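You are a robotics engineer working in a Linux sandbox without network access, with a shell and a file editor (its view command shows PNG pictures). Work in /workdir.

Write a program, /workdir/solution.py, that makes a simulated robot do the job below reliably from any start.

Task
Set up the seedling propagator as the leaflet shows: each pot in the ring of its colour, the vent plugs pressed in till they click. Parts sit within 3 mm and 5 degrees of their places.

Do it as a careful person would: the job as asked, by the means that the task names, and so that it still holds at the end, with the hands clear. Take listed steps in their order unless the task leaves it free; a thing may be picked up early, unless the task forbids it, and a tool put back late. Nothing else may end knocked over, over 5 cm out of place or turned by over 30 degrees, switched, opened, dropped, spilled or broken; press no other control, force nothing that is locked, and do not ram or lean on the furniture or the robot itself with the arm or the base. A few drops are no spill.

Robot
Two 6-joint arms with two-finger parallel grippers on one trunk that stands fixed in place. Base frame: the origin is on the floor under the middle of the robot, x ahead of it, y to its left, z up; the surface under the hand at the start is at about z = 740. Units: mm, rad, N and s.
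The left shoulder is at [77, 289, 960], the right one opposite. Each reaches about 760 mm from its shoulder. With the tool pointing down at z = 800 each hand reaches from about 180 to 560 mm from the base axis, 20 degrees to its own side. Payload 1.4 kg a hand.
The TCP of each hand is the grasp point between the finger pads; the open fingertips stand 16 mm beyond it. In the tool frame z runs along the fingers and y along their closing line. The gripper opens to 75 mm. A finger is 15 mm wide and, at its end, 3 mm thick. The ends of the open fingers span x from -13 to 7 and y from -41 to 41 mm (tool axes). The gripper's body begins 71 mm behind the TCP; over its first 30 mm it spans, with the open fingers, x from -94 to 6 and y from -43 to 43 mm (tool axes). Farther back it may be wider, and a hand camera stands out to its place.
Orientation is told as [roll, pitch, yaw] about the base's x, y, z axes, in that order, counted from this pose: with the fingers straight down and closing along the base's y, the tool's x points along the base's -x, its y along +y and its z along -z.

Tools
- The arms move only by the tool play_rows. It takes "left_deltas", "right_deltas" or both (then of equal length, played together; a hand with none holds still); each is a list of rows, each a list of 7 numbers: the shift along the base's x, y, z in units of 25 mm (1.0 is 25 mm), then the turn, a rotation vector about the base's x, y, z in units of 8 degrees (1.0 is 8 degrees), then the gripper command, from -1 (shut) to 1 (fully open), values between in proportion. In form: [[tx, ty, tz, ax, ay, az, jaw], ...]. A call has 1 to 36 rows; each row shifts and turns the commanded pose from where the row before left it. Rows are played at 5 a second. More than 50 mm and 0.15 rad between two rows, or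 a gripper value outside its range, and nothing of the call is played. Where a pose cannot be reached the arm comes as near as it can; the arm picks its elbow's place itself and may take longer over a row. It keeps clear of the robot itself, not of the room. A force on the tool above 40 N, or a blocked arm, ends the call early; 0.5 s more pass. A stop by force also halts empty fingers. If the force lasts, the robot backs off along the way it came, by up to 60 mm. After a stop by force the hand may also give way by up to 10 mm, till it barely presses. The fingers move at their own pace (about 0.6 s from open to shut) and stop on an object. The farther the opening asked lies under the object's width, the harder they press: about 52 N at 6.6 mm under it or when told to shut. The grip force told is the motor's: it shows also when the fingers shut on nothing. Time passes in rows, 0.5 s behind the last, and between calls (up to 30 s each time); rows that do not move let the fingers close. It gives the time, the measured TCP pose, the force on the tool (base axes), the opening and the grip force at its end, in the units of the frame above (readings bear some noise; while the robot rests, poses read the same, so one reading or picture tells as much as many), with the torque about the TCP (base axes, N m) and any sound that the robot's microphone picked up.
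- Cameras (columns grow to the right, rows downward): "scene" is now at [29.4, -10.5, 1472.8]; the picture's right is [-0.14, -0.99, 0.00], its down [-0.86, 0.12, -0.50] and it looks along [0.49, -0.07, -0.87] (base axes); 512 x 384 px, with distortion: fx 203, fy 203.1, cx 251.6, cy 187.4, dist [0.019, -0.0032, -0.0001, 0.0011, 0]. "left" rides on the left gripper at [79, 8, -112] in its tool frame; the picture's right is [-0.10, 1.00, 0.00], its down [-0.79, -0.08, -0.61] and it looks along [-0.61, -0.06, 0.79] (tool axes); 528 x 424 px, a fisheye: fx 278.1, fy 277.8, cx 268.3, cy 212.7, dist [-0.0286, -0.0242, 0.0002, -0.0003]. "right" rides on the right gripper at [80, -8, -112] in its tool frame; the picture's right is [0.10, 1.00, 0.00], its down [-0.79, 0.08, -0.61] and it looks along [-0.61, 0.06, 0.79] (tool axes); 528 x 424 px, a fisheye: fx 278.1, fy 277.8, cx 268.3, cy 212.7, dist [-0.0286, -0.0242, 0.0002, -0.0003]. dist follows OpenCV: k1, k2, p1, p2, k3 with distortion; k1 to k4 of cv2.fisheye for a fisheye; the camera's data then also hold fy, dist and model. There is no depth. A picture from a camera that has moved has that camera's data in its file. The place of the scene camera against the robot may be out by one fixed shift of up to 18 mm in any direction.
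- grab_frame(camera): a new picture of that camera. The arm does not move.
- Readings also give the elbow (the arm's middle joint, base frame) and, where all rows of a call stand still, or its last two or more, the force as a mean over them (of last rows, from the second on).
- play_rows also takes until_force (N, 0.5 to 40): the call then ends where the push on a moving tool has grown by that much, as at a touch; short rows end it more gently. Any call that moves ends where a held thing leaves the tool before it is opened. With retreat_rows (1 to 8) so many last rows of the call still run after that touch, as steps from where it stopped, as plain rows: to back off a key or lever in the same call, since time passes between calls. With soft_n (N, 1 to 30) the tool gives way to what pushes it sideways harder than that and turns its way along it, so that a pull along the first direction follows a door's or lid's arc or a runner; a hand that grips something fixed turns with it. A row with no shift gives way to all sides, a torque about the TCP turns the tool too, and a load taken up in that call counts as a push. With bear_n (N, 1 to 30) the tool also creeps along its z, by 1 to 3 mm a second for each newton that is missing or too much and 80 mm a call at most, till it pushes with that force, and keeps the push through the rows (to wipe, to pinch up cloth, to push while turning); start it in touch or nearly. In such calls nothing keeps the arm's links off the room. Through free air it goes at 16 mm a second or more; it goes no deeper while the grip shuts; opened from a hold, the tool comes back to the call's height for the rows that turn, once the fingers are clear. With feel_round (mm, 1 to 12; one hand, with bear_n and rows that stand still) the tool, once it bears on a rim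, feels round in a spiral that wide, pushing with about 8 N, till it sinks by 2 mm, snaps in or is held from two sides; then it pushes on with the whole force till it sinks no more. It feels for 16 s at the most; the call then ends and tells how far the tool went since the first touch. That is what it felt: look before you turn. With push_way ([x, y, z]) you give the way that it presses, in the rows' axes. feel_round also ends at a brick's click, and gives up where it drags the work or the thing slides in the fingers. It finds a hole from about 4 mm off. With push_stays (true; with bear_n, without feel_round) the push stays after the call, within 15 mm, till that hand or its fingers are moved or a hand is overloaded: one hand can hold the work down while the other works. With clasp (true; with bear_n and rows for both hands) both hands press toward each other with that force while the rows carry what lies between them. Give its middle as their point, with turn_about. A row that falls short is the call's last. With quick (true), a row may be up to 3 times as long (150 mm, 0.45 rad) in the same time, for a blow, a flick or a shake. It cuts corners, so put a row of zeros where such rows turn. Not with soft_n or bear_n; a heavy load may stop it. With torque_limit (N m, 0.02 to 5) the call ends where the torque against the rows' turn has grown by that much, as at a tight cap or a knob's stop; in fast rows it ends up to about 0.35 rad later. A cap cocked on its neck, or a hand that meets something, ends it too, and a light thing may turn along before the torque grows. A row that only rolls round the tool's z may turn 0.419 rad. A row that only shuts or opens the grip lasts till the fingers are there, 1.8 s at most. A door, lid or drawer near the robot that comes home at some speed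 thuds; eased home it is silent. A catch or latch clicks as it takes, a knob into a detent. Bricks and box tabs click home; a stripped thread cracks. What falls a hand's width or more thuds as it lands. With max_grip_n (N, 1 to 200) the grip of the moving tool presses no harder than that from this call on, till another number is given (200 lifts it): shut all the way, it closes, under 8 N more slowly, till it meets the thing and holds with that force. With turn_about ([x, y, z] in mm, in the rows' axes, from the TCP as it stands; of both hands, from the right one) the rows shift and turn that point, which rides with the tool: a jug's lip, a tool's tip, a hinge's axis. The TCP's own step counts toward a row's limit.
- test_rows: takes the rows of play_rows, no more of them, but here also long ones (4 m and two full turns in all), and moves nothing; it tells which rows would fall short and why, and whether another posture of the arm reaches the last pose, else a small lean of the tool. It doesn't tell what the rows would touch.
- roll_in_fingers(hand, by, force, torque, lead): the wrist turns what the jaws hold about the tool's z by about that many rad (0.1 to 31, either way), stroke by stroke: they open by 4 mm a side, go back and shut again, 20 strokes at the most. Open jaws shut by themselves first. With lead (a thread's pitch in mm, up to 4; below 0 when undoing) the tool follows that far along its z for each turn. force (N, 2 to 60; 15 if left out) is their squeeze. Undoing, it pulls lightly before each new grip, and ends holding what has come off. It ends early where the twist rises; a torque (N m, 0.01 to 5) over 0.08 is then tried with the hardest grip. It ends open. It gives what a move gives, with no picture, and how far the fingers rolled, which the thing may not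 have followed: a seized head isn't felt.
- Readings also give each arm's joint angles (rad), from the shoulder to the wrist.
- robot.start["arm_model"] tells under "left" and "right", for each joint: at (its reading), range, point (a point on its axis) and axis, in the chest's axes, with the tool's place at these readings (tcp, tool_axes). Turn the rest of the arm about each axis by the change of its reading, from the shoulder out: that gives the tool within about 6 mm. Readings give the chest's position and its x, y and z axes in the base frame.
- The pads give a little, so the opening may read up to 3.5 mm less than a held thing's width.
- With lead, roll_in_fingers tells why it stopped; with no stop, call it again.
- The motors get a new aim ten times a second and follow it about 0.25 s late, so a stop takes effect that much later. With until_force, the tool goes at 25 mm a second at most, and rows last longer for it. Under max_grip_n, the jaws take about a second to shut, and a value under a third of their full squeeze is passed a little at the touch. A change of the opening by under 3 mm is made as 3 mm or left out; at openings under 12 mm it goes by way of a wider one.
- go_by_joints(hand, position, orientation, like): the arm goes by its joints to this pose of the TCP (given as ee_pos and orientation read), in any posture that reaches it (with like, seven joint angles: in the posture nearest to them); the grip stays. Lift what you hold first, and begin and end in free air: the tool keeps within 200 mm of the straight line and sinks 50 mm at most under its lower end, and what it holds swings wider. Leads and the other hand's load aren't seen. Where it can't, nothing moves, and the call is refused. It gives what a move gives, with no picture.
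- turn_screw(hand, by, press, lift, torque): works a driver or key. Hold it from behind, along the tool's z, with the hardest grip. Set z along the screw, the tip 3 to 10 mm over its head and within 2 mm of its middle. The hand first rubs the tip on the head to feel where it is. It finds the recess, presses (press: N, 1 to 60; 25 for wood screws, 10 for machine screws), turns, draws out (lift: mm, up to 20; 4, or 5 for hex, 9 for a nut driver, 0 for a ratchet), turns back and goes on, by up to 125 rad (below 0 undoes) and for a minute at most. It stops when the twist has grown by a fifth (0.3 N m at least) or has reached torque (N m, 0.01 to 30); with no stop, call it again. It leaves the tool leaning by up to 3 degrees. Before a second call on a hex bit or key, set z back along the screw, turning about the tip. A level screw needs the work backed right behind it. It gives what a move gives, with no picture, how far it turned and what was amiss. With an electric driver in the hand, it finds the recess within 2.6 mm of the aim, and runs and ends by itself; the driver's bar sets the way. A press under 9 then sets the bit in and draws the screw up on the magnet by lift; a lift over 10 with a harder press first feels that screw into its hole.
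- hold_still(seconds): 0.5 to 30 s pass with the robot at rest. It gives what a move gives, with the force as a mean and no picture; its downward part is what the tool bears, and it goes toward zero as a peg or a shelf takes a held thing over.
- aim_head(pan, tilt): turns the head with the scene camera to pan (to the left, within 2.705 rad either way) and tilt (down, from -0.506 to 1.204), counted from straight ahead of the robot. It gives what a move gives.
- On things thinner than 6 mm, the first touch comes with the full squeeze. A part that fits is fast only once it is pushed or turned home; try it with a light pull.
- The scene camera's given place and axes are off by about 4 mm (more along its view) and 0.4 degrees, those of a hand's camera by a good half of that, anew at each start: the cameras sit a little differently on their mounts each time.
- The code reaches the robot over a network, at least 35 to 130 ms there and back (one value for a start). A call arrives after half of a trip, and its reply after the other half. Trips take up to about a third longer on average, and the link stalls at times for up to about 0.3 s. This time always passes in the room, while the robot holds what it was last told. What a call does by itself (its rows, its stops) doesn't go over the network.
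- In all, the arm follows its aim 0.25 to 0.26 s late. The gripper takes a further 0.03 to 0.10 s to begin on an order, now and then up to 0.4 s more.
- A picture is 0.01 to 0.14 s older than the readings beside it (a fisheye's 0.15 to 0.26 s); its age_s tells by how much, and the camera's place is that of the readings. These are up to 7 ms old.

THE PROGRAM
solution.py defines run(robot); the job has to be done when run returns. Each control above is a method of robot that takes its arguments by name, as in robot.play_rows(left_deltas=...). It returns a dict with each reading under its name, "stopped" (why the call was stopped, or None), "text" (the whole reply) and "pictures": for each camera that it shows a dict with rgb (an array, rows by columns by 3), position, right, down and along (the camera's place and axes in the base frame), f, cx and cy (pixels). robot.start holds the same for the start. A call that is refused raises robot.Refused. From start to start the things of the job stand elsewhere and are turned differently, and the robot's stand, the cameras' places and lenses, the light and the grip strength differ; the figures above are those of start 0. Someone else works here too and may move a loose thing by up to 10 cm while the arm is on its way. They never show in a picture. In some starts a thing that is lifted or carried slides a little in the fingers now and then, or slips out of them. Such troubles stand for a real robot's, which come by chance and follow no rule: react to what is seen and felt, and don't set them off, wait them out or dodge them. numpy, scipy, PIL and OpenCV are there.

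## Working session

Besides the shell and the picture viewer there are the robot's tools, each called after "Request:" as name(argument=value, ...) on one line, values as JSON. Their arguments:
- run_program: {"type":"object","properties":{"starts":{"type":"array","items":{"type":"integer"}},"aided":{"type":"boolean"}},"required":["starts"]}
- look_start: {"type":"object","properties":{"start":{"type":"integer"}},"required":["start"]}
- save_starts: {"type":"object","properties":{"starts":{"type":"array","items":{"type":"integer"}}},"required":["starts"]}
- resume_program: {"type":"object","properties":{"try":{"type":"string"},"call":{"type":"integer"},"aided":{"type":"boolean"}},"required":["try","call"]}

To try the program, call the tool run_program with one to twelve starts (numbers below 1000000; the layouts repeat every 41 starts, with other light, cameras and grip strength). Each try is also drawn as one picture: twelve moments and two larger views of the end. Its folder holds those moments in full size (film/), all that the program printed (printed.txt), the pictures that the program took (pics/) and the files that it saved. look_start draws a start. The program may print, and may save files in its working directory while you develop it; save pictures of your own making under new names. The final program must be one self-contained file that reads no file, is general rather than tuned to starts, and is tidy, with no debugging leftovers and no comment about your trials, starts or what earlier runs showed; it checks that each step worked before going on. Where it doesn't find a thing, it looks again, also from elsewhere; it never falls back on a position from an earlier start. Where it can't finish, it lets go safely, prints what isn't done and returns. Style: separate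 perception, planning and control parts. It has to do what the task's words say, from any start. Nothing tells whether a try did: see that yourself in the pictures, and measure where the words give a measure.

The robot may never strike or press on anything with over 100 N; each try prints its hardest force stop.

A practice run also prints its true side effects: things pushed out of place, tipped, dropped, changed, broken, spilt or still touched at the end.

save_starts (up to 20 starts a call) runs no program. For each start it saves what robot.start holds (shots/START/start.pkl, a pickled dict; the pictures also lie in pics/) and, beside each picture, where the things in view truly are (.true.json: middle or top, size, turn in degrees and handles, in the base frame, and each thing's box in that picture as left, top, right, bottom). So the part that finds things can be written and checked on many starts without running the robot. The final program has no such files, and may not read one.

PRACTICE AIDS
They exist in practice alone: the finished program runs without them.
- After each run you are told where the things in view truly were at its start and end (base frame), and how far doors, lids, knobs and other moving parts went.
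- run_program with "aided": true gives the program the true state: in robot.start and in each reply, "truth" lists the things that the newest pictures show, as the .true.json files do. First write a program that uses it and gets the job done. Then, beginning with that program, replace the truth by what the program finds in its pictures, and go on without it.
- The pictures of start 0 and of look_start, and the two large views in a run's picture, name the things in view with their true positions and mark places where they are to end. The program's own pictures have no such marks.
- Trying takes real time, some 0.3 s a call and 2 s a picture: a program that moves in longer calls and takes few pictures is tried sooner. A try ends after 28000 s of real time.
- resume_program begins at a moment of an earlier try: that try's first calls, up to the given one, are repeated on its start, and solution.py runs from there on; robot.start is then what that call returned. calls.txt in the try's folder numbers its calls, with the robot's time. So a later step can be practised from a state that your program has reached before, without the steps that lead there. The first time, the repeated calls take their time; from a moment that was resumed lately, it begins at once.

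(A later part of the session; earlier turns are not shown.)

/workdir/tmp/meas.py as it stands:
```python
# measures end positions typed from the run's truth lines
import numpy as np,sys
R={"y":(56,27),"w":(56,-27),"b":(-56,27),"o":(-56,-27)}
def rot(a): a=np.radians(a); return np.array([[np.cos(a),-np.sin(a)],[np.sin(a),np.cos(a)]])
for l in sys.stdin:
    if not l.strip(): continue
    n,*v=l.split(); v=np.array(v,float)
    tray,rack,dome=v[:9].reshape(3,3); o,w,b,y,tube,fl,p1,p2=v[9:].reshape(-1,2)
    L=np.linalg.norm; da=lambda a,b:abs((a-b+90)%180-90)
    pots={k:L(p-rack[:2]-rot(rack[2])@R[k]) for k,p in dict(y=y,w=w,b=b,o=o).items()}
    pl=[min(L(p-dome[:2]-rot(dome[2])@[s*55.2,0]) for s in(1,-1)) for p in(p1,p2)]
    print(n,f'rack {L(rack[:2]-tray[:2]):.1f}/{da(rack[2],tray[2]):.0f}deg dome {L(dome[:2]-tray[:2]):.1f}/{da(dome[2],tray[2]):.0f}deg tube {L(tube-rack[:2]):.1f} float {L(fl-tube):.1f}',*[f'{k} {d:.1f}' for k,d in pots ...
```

View /workdir/runs/056_start503/film.png

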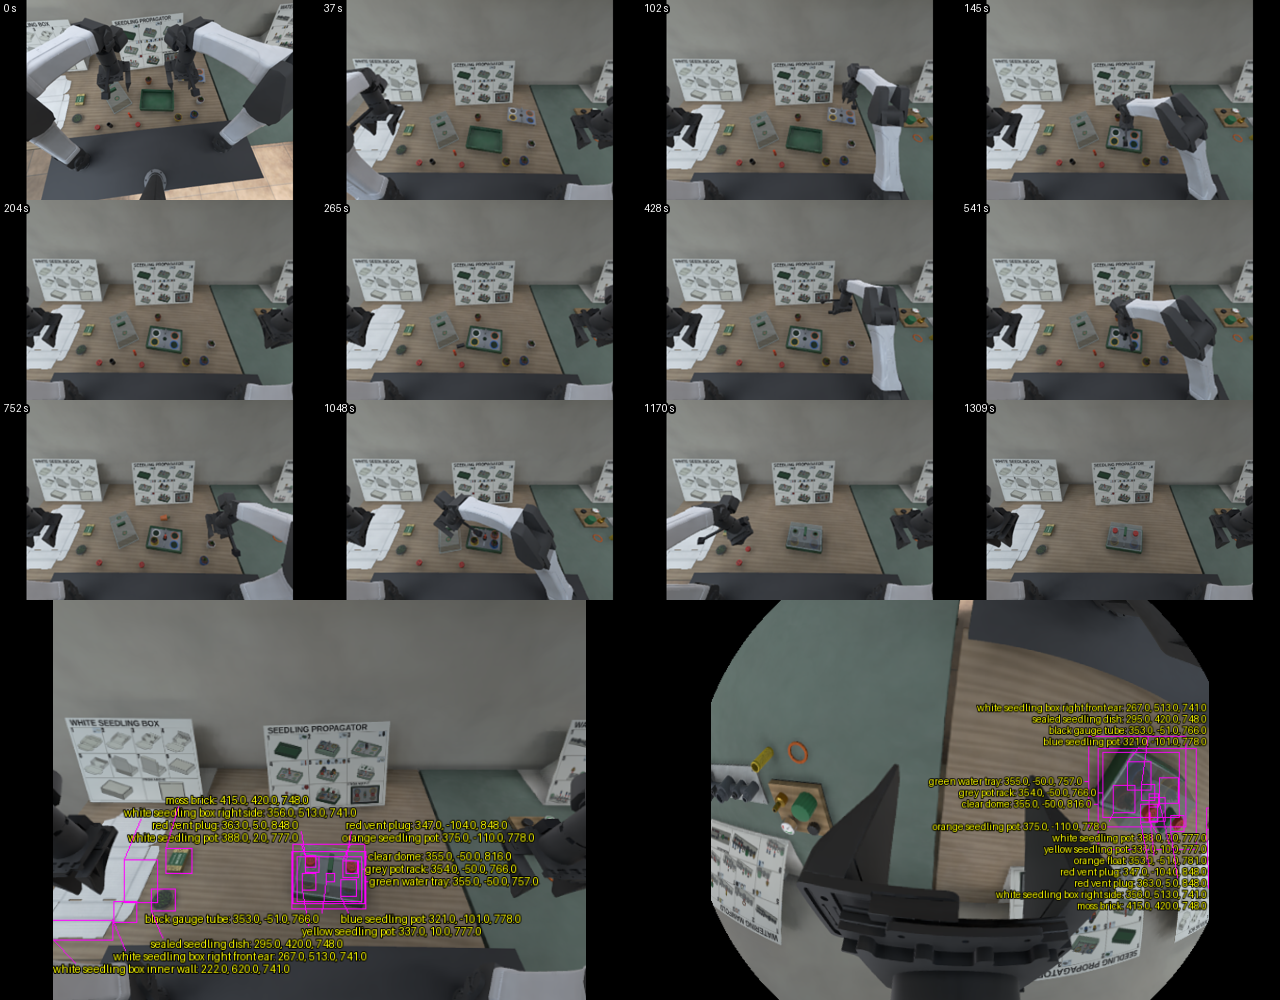

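Request:
run_program(starts=[518,521,524,527,530,533], aided=false)

```text
start 518: the program ran to its end; ended at 951 s after 588 calls; force stops 0; side effects: none; picture: runs/057_start518/film.png
truly, at the start (base frame, mm): green water tray middle [566.0, -205.0, 757.0], turned -77.0 degrees; grey pot rack middle [743.0, -514.0, 762.0], turned 34.0 degrees; clear dome middle [656.0, 73.0, 790.0], turned 91.0 degrees; orange seedling pot middle [508.0, -475.0, 774.0], turned -8.0 degrees; white seedling pot middle [555.0, -397.0, 773.0], turned 20.0 degrees; blue seedling pot middle [427.0, -378.0, 774.0], turned 126.0 degrees; yellow seedling pot middle [699.0, -298.0, 773.0], turned -10.0 degrees; black gauge tube middle [448.0, 129.0, 762.0], turned 169.0 degrees; orange float middle [455.0, -62.0, 773.0], turned 104.0 degrees; red vent plug middle [401.0, -168.0, 750.0], turned -45.0 degrees; red vent plug middle [402.0, 74.0, 750.0], turned -113.0 degrees; white seedling box inner wall middle [372.0, 470.0, 741.0], turned to 0.0 degrees (shut 90.0, open 0.0); white seedling box wall top middle [395.0, 470.0, 741.0], turned to -0.0 degrees (shut 90.0, open 0.0); white seedling box right front ear middle [417.0, 363.0, 741.0], turned to -0.0 degrees (shut 90.0, open 0.0); white seedling box front wall middle [419.0, 470.0, 741.0], turned to -0.0 degrees (shut 90.0, open 0.0); sealed seedling dish middle [445.0, 270.0, 748.0], turned 90.0 degrees
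truly, at the end (base frame, mm): green water tray middle [566.0, -205.0, 757.0], turned -77.0 degrees; grey pot rack middle [567.0, -205.0, 766.0], turned 104.0 degrees; clear dome middle [565.0, -204.0, 816.0], turned 103.0 degrees; orange seedling pot middle [606.0, -252.0, 778.0], turned 6.0 degrees; white seedling pot middle [580.0, -143.0, 777.0], turned 63.0 degrees; blue seedling pot middle [553.0, -265.0, 778.0], turned 125.0 degrees; yellow seedling pot middle [526.0, -156.0, 777.0], turned 3.0 degrees; black gauge tube middle [567.0, -206.0, 766.0], turned 134.0 degrees; orange float middle [567.0, -206.0, 781.0], turned 91.0 degrees; red vent plug middle [578.0, -258.0, 848.0], turned -77.0 degrees; red vent plug middle [553.0, -151.0, 848.0], turned -145.0 degrees; white seedling box inner wall middle [372.0, 470.0, 741.0], turned to 0.0 degrees (shut 90.0, open 0.0); white seedling box wall top middle [395.0, 470.0, 741.0], turned to -0.0 degrees (shut 90.0, open 0.0); white seedling box front wall middle [419.0, 470.0, 741.0], turned to -0.0 degrees (shut 90.0, open 0.0); white seedling box right front ear middle [417.0, 363.0, 741.0], turned to -0.0 degrees (shut 90.0, open 0.0); white seedling box left front ear middle [417.0, 577.0, 741.0], turned to -0.0 degrees (shut 90.0, open 0.0)
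truly, parts that move: white seedling box inner wall turns from 90 (shut) to 0 (open) degrees: 0 at the start, 0 to 0 on the way, 0 at the end; white seedling box wall top turns from 90 (shut) to 0 (open) degrees: -0 at the start, -0 to -0 on the way, -0 at the end; white seedling box right front ear turns from 90 (shut) to 0 (open) degrees: -0 at the start, -0 to -0 on the way, -0 at the end; white seedling box front wall turns from 90 (shut) to 0 (open) degrees: -0 at the start, -0 to -0 on the way, -0 at the end; white seedling box left front ear turns from 90 (shut) to 0 (open) degrees: -0 at the start, -0 to -0 on the way, -0 at the end; white seedling box right side turns from 90 (shut) to 0 (open) degrees: 0 at the start, 0 to 0 on the way, 0 at the end; white seedling box right back ear turns from 90 (shut) to 0 (open) degrees: 0 at the start, 0 to 0 on the way, 0 at the end; white seedling box right lid wing turns from 90 (shut) to 0 (open) degrees: 0 at the start, 0 to 0 on the way, 0 at the end
The propagator is set up.

start 521: the program ran to its end; ended at 800 s after 523 calls; force stops 0; side effects: none; picture: runs/057_start521/film.png
truly, at the start (base frame, mm): green water tray middle [454.0, -189.0, 757.0], turned -38.0 degrees; grey pot rack middle [509.0, -485.0, 762.0], turned -146.0 degrees; clear dome middle [523.0, 80.0, 790.0], turned 17.0 degrees; orange seedling pot middle [202.0, -539.0, 774.0], turned 172.0 degrees; white seedling pot middle [357.0, -512.0, 773.0], turned 4.0 degrees; blue seedling pot middle [253.0, -401.0, 774.0], turned -121.0 degrees; yellow seedling pot middle [465.0, -343.0, 773.0], turned 176.0 degrees; black gauge tube middle [303.0, -146.0, 762.0], turned 173.0 degrees; orange float middle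 [336.0, -49.0, 773.0], turned 57.0 degrees; red vent plug middle [293.0, -266.0, 750.0], turned -146.0 degrees; red vent plug middle [291.0, 165.0, 750.0], turned 115.0 degrees; sealed seedling dish middle [295.0, 270.0, 748.0], turned 90.0 degrees; moss brick middle [415.0, 270.0, 748.0], turned -2.0 degrees; white seedling box right front ear middle [267.0, 363.0, 741.0], turned to -0.0 degrees (shut 90.0, open 0.0); white seedling box right side middle [356.0, 363.0, 741.0], turned to 0.0 degrees (shut 90.0, open 0.0); white seedling box right back ear middle [443.0, 363.0, 741.0], turned to 0.0 degrees (shut 90.0, open 0.0)
truly, at the end (base frame, mm): green water tray middle [454.0, -189.0, 757.0], turned -38.0 degrees; grey pot rack middle [454.0, -189.0, 766.0], turned -38.0 degrees; clear dome middle [453.0, -189.0, 816.0], turned -38.0 degrees; orange seedling pot middle [393.0, -175.0, 778.0], turned -121.0 degrees; white seedling pot middle [481.0, -243.0, 777.0], turned 40.0 degrees; blue seedling pot middle [426.0, -133.0, 778.0], turned 6.0 degrees; yellow seedling pot middle [516.0, -202.0, 777.0], turned -146.0 degrees; black gauge tube middle [453.0, -190.0, 766.0], turned 170.0 degrees; orange float middle [454.0, -190.0, 781.0], turned 34.0 degrees; red vent plug middle [496.0, -223.0, 848.0], turned -77.0 degrees; red vent plug middle [409.0, -155.0, 848.0], turned 77.0 degrees; white seedling box inner wall middle [222.0, 470.0, 741.0], turned to 0.0 degrees (shut 90.0, open 0.0); white seedling box wall top middle [245.0, 470.0, 741.0], turned to -0.0 degrees (shut 90.0, open 0.0); white seedling box front wall middle [269.0, 470.0, 741.0], turned to -0.0 degrees (shut 90.0, open 0.0); white seedling box right front ear middle [267.0, 363.0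, 741.0], turned to -0.0 degrees (shut 90.0, open 0.0); white seedling box middle [356.0, 470.0, 741.0], turned -90.0 degrees
truly, parts that move: white seedling box right front ear turns from 90 (shut) to 0 (open) degrees: -0 at the start, -0 to -0 on the way, -0 at the end; white seedling box right side turns from 90 (shut) to 0 (open) degrees: 0 at the start, 0 to 0 on the way, 0 at the end; white seedling box right back ear turns from 90 (shut) to 0 (open) degrees: 0 at the start, 0 to 0 on the way, 0 at the end; white seedling box inner wall turns from 90 (shut) to 0 (open) degrees: 0 at the start, 0 to 0 on the way, 0 at the end; white seedling box wall top turns from 90 (shut) to 0 (open) degrees: -0 at the start, -0 to -0 on the way, -0 at the end; white seedling box front wall turns from 90 (shut) to 0 (open) degrees: -0 at the start, -0 to -0 on the way, -0 at the end; white seedling box back wall turns from 90 (shut) to 0 (open) degrees: -0 at the start, -0 to -0 on the way, -0 at the end; white seedling box right lid wing turns from 90 (shut) to 0 (open) degrees: 0 at the start, 0 to 0 on the way, 0 at the end
The propagator is set up.

start 524: the program ran to its end; ended at 768 s after 474 calls; force stops 0; side effects: none; picture: runs/057_start524/film.png
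truly, at the start (base frame, mm): green water tray middle [346.0, -135.0, 757.0], turned 6.0 degrees; grey pot rack middle [434.0, -449.0, 762.0], turned 110.0 degrees; clear dome middle [545.0, 20.0, 790.0], turned -89.0 degrees; orange seedling pot middle [306.0, -305.0, 774.0], turned -43.0 degrees; white seedling pot middle [284.0, -384.0, 773.0], turned -79.0 degrees; blue seedling pot middle [425.0, -263.0, 774.0], turned -71.0 degrees; yellow seedling pot middle [427.0, 50.0, 773.0], turned 86.0 degrees; black gauge tube middle [304.0, 1.0, 762.0], turned 100.0 degrees; orange float middle [253.0, 43.0, 773.0], turned 94.0 degrees; red vent plug middle [314.0, 200.0, 750.0], turned 41.0 degrees; red vent plug middle [271.0, 280.0, 750.0], turned -125.0 degrees; sealed seedling dish middle [295.0, 370.0, 748.0], turned 90.0 degrees; moss brick middle [415.0, 370.0, 748.0], turned -2.0 degrees; white seedling box right side middle [356.0, 463.0, 741.0], turned to 0.0 degrees (shut 90.0, open 0.0); white seedling box right front ear middle [267.0, 463.0, 741.0], turned to -0.0 degrees (shut 90.0, open 0.0); white seedling box right back ear middle [443.0, 463.0, 741.0], turned to 0.0 degrees (shut 90.0, open 0.0)
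truly, at the end (base frame, mm): green water tray middle [346.0, -136.0, 757.0], turned 5.0 degrees; grey pot rack middle [346.0, -136.0, 766.0], turned -175.0 degrees; clear dome middle [347.0, -136.0, 816.0], turned -175.0 degrees; orange seedling pot middle [401.0, -104.0, 778.0], turned 53.0 degrees; white seedling pot middle [288.0, -115.0, 777.0], turned 92.0 degrees; blue seedling pot middle [405.0, -159.0, 778.0], turned 10.0 degrees; yellow seedling pot middle [292.0, -169.0, 777.0], turned 33.0 degrees; black gauge tube middle [345.0, -137.0, 766.0], turned 129.0 degrees; orange float middle [345.0, -137.0, 781.0], turned 24.0 degrees; red vent plug middle [402.0, -131.0, 848.0], turned 2.0 degrees; red vent plug middle [292.0, -141.0, 848.0], turned -106.0 degrees; white seedling box right front ear middle [267.0, 463.0, 741.0], turned to -0.0 degrees (shut 90.0, open 0.0); sealed seedling dish middle [295.0, 370.0, 748.0], turned 90.0 degrees; white seedling box right side middle [356.0, 463.0, 741.0], turned to 0.0 degrees (shut 90.0, open 0.0); white seedling box inner wall middle [222.0, 570.0, 741.0], turned to 0.0 degrees (shut 90.0, open 0.0); white seedling box wall top middle [245.0, 570.0, 741.0], turned to -0.0 degrees (shut 90.0, open 0.0)
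truly, parts that move: white seedling box right side turns from 90 (shut) to 0 (open) degrees: 0 at the start, 0 to 0 on the way, 0 at the end; white seedling box right front ear turns from 90 (shut) to 0 (open) degrees: -0 at the start, -0 to -0 on the way, -0 at the end; white seedling box right back ear turns from 90 (shut) to 0 (open) degrees: 0 at the start, 0 to 0 on the way, 0 at the end; white seedling box inner wall turns from 90 (shut) to 0 (open) degrees: 0 at the start, 0 to 0 on the way, 0 at the end; white seedling box wall top turns from 90 (shut) to 0 (open) degrees: -0 at the start, -0 to -0 on the way, -0 at the end; white seedling box right lid wing turns from 90 (shut) to 0 (open) degrees: 0 at the start, 0 to 0 on the way, 0 at the end
The propagator is set up.

start 527: the program ran to its end; ended at 809 s after 466 calls; force stops 0; side effects: none; picture: runs/057_start527/film.png
truly, at the start (base frame, mm): green water tray middle [468.0, -85.0, 757.0], turned 119.0 degrees; grey pot rack middle [672.0, -193.0, 762.0], turned 92.0 degrees; clear dome middle [597.0, 210.0, 790.0], turned -98.0 degrees; orange seedling pot middle [346.0, -312.0, 774.0], turned 120.0 degrees; white seedling pot middle [639.0, -331.0, 773.0], turned -98.0 degrees; blue seedling pot middle [312.0, -124.0, 774.0], turned 27.0 degrees; yellow seedling pot middle [508.0, -393.0, 773.0], turned 28.0 degrees; black gauge tube middle [338.0, 82.0, 762.0], turned 62.0 degrees; orange float middle [486.0, 95.0, 773.0], turned 75.0 degrees; red vent plug middle [356.0, 201.0, 750.0], turned -6.0 degrees; red vent plug middle [488.0, 311.0, 750.0], turned -57.0 degrees; sealed seedling dish middle [395.0, 420.0, 748.0], turned 90.0 degrees; moss brick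 middle [515.0, 420.0, 748.0], turned -2.0 degrees
truly, at the end (base frame, mm): green water tray middle [468.0, -86.0, 757.0], turned 119.0 degrees; grey pot rack middle [467.0, -85.0, 766.0], turned 119.0 degrees; clear dome middle [468.0, -86.0, 816.0], turned -60.0 degrees; orange seedling pot middle [518.0, -120.0, 778.0], turned 134.0 degrees; white seedling pot middle [464.0, -22.0, 777.0], turned -53.0 degrees; blue seedling pot middle [470.0, -147.0, 778.0], turned -35.0 degrees; yellow seedling pot middle [415.0, -50.0, 777.0], turned 86.0 degrees; black gauge tube middle [468.0, -86.0, 766.0], turned 29.0 degrees; orange float middle [468.0, -86.0, 781.0], turned 58.0 degrees; red vent plug middle [495.0, -134.0, 848.0], turned -52.0 degrees; red vent plug middle [441.0, -38.0, 848.0], turned -102.0 degrees; sealed seedling dish middle [395.0, 420.0, 748.0], turned 90.0 degrees; white seedling box right front ear middle [367.0, 513.0, 741.0], turned to -0.0 degrees (shut 90.0, open 0.0); white seedling box inner wall middle [322.0, 620.0, 741.0], turned to 0.0 degrees (shut 90.0, open 0.0); white seedling box wall top middle [345.0, 620.0, 741.0], turned to -0.0 degrees (shut 90.0, open 0.0); white seedling box front wall middle [369.0, 620.0, 741.0], turned to -0.0 degrees (shut 90.0, open 0.0)
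truly, parts that move: white seedling box right front ear turns from 90 (shut) to 0 (open) degrees: -0 at the start, -0 to -0 on the way, -0 at the end; white seedling box inner wall turns from 90 (shut) to 0 (open) degrees: 0 at the start, 0 to 0 on the way, 0 at the end; white seedling box wall top turns from 90 (shut) to 0 (open) degrees: -0 at the start, -0 to -0 on the way, -0 at the end; white seedling box front wall turns from 90 (shut) to 0 (open) degrees: -0 at the start, -0 to -0 on the way, -0 at the end; white seedling box right side turns from 90 (shut) to 0 (open) degrees: 0 at the start, 0 to 0 on the way, 0 at the end; white seedling box right back ear turns from 90 (shut) to 0 (open) degrees: 0 at the start, 0 to 0 on the way, 0 at the end; white seedling box right lid wing turns from 90 (shut) to 0 (open) degrees: 0 at the start, 0 to 0 on the way, 0 at the end
The propagator is set up.

start 530: the program ran to its end; ended at 747 s after 438 calls; force stops 0; side effects: none; picture: runs/057_start530/film.png
truly, at the start (base frame, mm): green water tray middle [449.0, -14.0, 757.0], turned -90.0 degrees; grey pot rack middle [569.0, -267.0, 762.0], turned 100.0 degrees; clear dome middle [440.0, 224.0, 790.0], turned 163.0 degrees; orange seedling pot middle [276.0, -245.0, 774.0], turned -164.0 degrees; white seedling pot middle [266.0, -316.0, 773.0], turned -12.0 degrees; blue seedling pot middle [259.0, -112.0, 774.0], turned -14.0 degrees; yellow seedling pot middle [616.0, -88.0, 773.0], turned 80.0 degrees; black gauge tube middle [372.0, -216.0, 762.0], turned -2.0 degrees; orange float middle [246.0, 54.0, 773.0], turned 72.0 degrees; red vent plug middle [348.0, 345.0, 750.0], turned 38.0 degrees; red vent plug middle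 [292.0, 351.0, 750.0], turned 71.0 degrees; sealed seedling dish middle [345.0, 420.0, 748.0], turned 90.0 degrees; moss brick middle [465.0, 420.0, 748.0], turned -2.0 degrees
truly, at the end (base frame, mm): green water tray middle [448.0, -14.0, 757.0], turned -90.0 degrees; grey pot rack middle [448.0, -15.0, 766.0], turned 90.0 degrees; clear dome middle [448.0, -15.0, 816.0], turned 91.0 degrees; orange seedling pot middle [476.0, -70.0, 778.0], turned 136.0 degrees; white seedling pot middle [474.0, 42.0, 777.0], turned 107.0 degrees; blue seedling pot middle [423.0, -69.0, 778.0], turned -44.0 degrees; yellow seedling pot middle [421.0, 43.0, 777.0], turned 81.0 degrees; black gauge tube middle [447.0, -14.0, 766.0], turned -1.0 degrees; orange float middle [447.0, -15.0, 781.0], turned 43.0 degrees; red vent plug middle [448.0, -70.0, 848.0], turned 7.0 degrees; red vent plug middle [447.0, 40.0, 848.0], turned -19.0 degrees; sealed seedling dish middle [345.0, 420.0, 748.0], turned 90.0 degrees; white seedling box right front ear middle [317.0, 513.0, 741.0], turned to -0.0 degrees (shut 90.0, open 0.0); white seedling box inner wall middle [271.0, 620.0, 741.0], turned to 0.0 degrees (shut 90.0, open 0.0); white seedling box right side middle [406.0, 513.0, 741.0], turned to 0.0 degrees (shut 90.0, open 0.0); white seedling box wall top middle [295.0, 620.0, 741.0], turned to -0.0 degrees (shut 90.0, open 0.0)
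truly, parts that move: white seedling box right front ear turns from 90 (shut) to 0 (open) degrees: -0 at the start, -0 to -0 on the way, -0 at the end; white seedling box inner wall turns from 90 (shut) to 0 (open) degrees: 0 at the start, 0 to 0 on the way, 0 at the end; white seedling box right side turns from 90 (shut) to 0 (open) degrees: 0 at the start, 0 to 0 on the way, 0 at the end; white seedling box wall top turns from 90 (shut) to 0 (open) degrees: -0 at the start, -0 to -0 on the way, -0 at the end; white seedling box right back ear turns from 90 (shut) to 0 (open) degrees: 0 at the start, 0 to 0 on the way, 0 at the end; white seedling box right lid wing turns from 90 (shut) to 0 (open) degrees: 0 at the start, 0 to 0 on the way, 0 at the end
The propagator is set up.

start 533: the program ran to its end; ended at 920 s after 513 calls; force stops 0; side effects: none; picture: runs/057_start533/film.png
truly, at the start (base frame, mm): green water tray middle [534.0, 18.0, 757.0], turned 86.0 degrees; grey pot rack middle [478.0, -238.0, 762.0], turned -9.0 degrees; clear dome middle [644.0, 265.0, 790.0], turned 29.0 degrees; orange seedling pot middle [284.0, -409.0, 774.0], turned 91.0 degrees; white seedling pot middle [303.0, -332.0, 773.0], turned 23.0 degrees; blue seedling pot middle [482.0, -370.0, 774.0], turned 145.0 degrees; yellow seedling pot middle [388.0, -355.0, 773.0], turned 88.0 degrees; black gauge tube middle [374.0, 205.0, 762.0], turned -94.0 degrees; orange float middle [352.0, 103.0, 773.0], turned 80.0 degrees; red vent plug middle [344.0, -164.0, 750.0], turned 85.0 degrees; red vent plug middle [321.0, 248.0, 750.0], turned 52.0 degrees; sealed seedling dish middle [345.0, 420.0, 748.0], turned 90.0 degrees; orange seal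 ring middle [425.0, -725.0, 742.0], turned 90.0 degrees; moss brick middle [465.0, 420.0, 748.0], turned -2.0 degrees; green filter cap middle [530.0, -720.0, 778.0], turned -90.0 degrees; yellow filter screen middle [425.0, -805.0, 769.0], turned 90.0 degrees
truly, at the end (base frame, mm): green water tray middle [476.0, 50.0, 757.0], turned 87.0 degrees; grey pot rack middle [474.0, 49.0, 766.0], turned -93.0 degrees; clear dome middle [475.0, 50.0, 816.0], turned -93.0 degrees; orange seedling pot middle [452.0, 107.0, 778.0], turned -168.0 degrees; white seedling pot middle [445.0, -4.0, 777.0], turned 4.0 degrees; blue seedling pot middle [504.0, 103.0, 778.0], turned -159.0 degrees; yellow seedling pot middle [498.0, -7.0, 777.0], turned 114.0 degrees; black gauge tube middle [475.0, 50.0, 766.0], turned -94.0 degrees; orange float middle [476.0, 50.0, 781.0], turned 77.0 degrees; red vent plug middle [472.0, -5.0, 848.0], turned 97.0 degrees; red vent plug middle [478.0, 105.0, 848.0], turned 49.0 degrees; sealed seedling dish middle [345.0, 420.0, 748.0], turned 90.0 degrees; white seedling box right front ear middle [317.0, 513.0, 741.0], turned to -0.0 degrees (shut 90.0, open 0.0); white seedling box right side middle [406.0, 513.0, 741.0], turned to 0.0 degrees (shut 90.0, open 0.0); white seedling box inner wall middle [272.0, 620.0, 741.0], turned to 0.0 degrees (shut 90.0, open 0.0); white seedling box wall top middle [295.0, 620.0, 741.0], turned to -0.0 degrees (shut 90.0, open 0.0)
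truly, parts that move: white seedling box right front ear turns from 90 (shut) to 0 (open) degrees: -0 at the start, -0 to -0 on the way, -0 at the end; white seedling box right side turns from 90 (shut) to 0 (open) degrees: 0 at the start, 0 to 0 on the way, 0 at the end; white seedling box inner wall turns from 90 (shut) to 0 (open) degrees: 0 at the start, 0 to 0 on the way, 0 at the end; white seedling box wall top turns from 90 (shut) to 0 (open) degrees: -0 at the start, -0 to -0 on the way, -0 at the end; white seedling box right back ear turns from 90 (shut) to 0 (open) degrees: 0 at the start, 0 to 0 on the way, 0 at the end; white seedling box right lid wing turns from 90 (shut) to 0 (open) degrees: 0 at the start, 0 to 0 on the way, 0 at the end
Trying again: the tray is not where it was.
The propagator is set up.
```

```bash
cd /workdir && python tmp/meas.py <<'EOF'
518 566 -205 -77 567 -205 104 565 -204 103 606 -252 580 -143 553 -265 526 -156 567 -206 567 -206 578 -258 553 -151
521 454 -189 -38 454 -189 -38 453 -189 -38 393 -175 481 -243 426 -133 516 -202 453 -190 454 -190 496 -223 409 -155
524 346 -136 5 346 -136 -175 347 -136 -175 401 -104 288 -115 405 -159 292 -169 345 -137 345 -137 402 -131 292 -141
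527 468 -86 119 467 -85 119 468 -86 -60 518 -120 464 -22 470 -147 415 -50 468 -86 468 -86 495 -134 441 -38
530 448 -14 -90 448 -15 90 448 -15 91 476 -70 474 42 423 -69 421 43 447 -14 447 -15 448 -70 447 40
533 476 50 87 474 49 -93 475 50 -93 452 107 445 -4 504 103 498 -7 475 50 476 50 472 -5 478 105
EOF
md5sum solution.py tmp/final_056.py runs/057_start533/solution.py; grep -n "open(\|pickle\|np.load\|imread\|import " solution.py; grep -n -i "trial\|start [0-9]\|earlier run\|debug\|todo" solution.py; sed -n 1,22p solution.py
```

```text
518 rack 1.0/1deg dome 1.4/0deg tube 1.0 float 0.0 y 1.7 w 1.2 b 1.6 o 1.1 plugs [0.6 0.9]
521 rack 0.0/0deg dome 1.0/0deg tube 1.4 float 1.0 y 1.3 w 1.8 b 0.6 o 0.8 plugs [0.5 0.5]
524 rack 0.0/0deg dome 1.0/0deg tube 1.4 float 0.0 y 1.3 w 1.0 b 1.3 o 1.6 plugs [0.2 0.2]
527 rack 1.4/0deg dome 0.0/1deg tube 1.4 float 0.0 y 1.5 w 1.1 b 0.5 o 0.9 plugs [0.6 0.6]
530 rack 1.0/0deg dome 1.0/1deg tube 1.4 float 1.0 y 2.0 w 1.4 b 2.8 o 1.4 plugs [1.  0.2]
533 rack 2.2/0deg dome 1.0/0deg tube 1.4 float 1.0 y 1.3 w 1.8 b 0.5 o 2.1 plugs [0.2 0.2]
1f62520457fa8b735b354db8a5cf81ee  solution.py
1f62520457fa8b735b354db8a5cf81ee  tmp/final_056.py
1f62520457fa8b735b354db8a5cf81ee  runs/057_start533/solution.py
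7:import collections
8:import contextlib
9:import functools
10:import itertools
12:import cv2
13:import numpy as np
14:from scipy import ndimage
15:from scipy.spatial import ConvexHull, KDTree
16:from scipy.spatial.transform import Rotation
"""Sets up the seedling propagator: rack, gauge tube, float, four pots, dome and two vent plugs.

The file has four parts: models (geometry of the parts and of the arms), perception (finding the parts and fitting
their outlines to the pictures), planning (grasps, free places and paths) and control (moves and the job's steps).
Units are mm and rad. A pose is a 4 x 4 matrix.
"""
import collections
import contextlib
import functools
import itertools

import cv2
import numpy as np
from scipy import ndimage
from scipy.spatial import ConvexHull, KDTree
from scipy.spatial.transform import Rotation

TABLE = 740.0
DEG = np.pi / 180
UP = np.array([0.0, 0.0, 1.0])
FINGERS_DOWN = np.diag([-1.0, 1.0, -1.0])
PAD_MIDDLE, FINGER_WIDTH, WIDEST = np.array([1.0, 0.0, 8.0]), 15.0, 75
```

View /workdir/runs/057_start533/film.png

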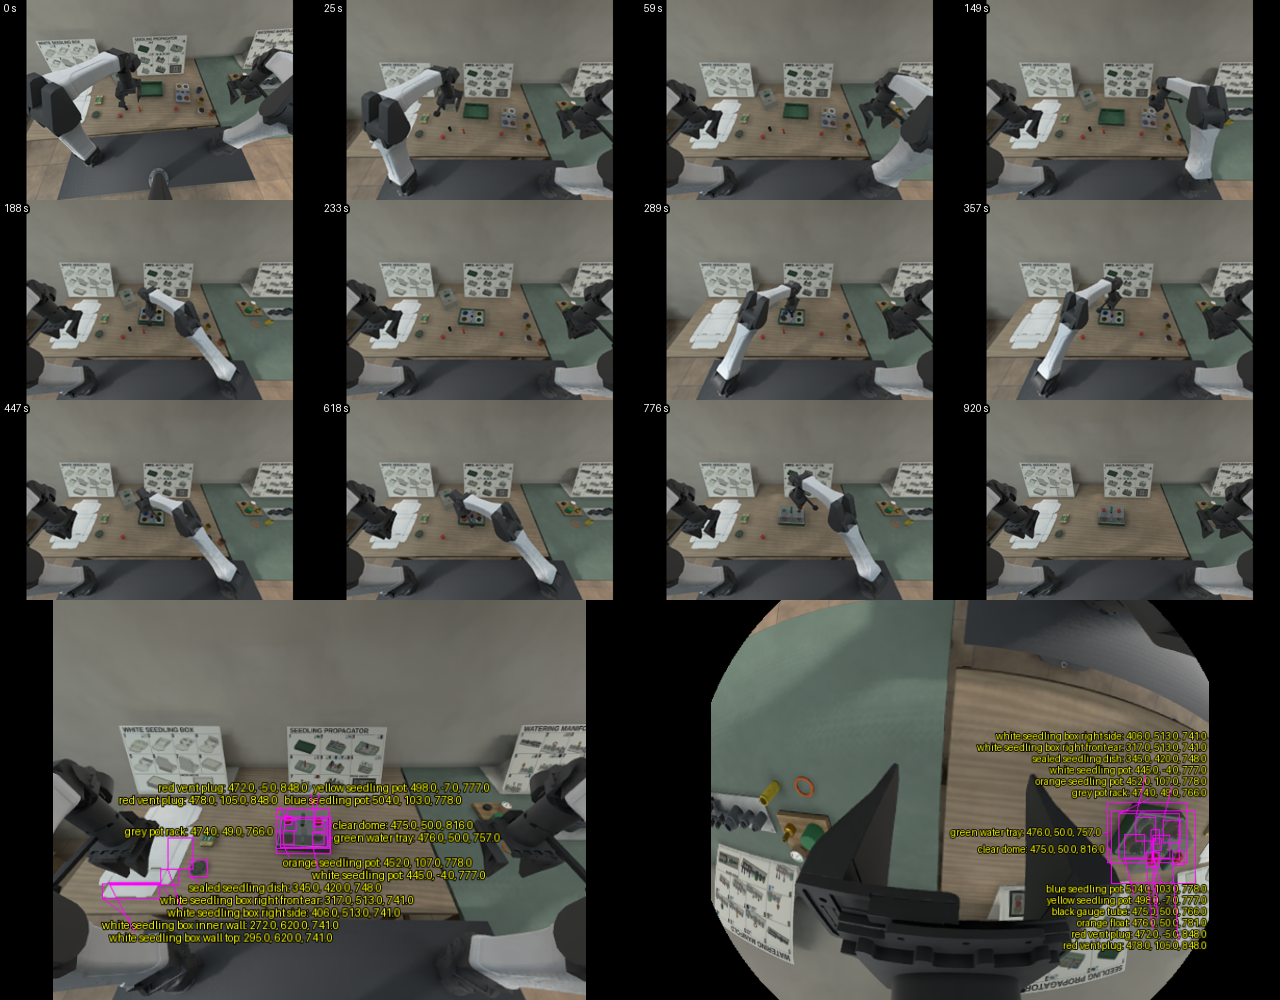

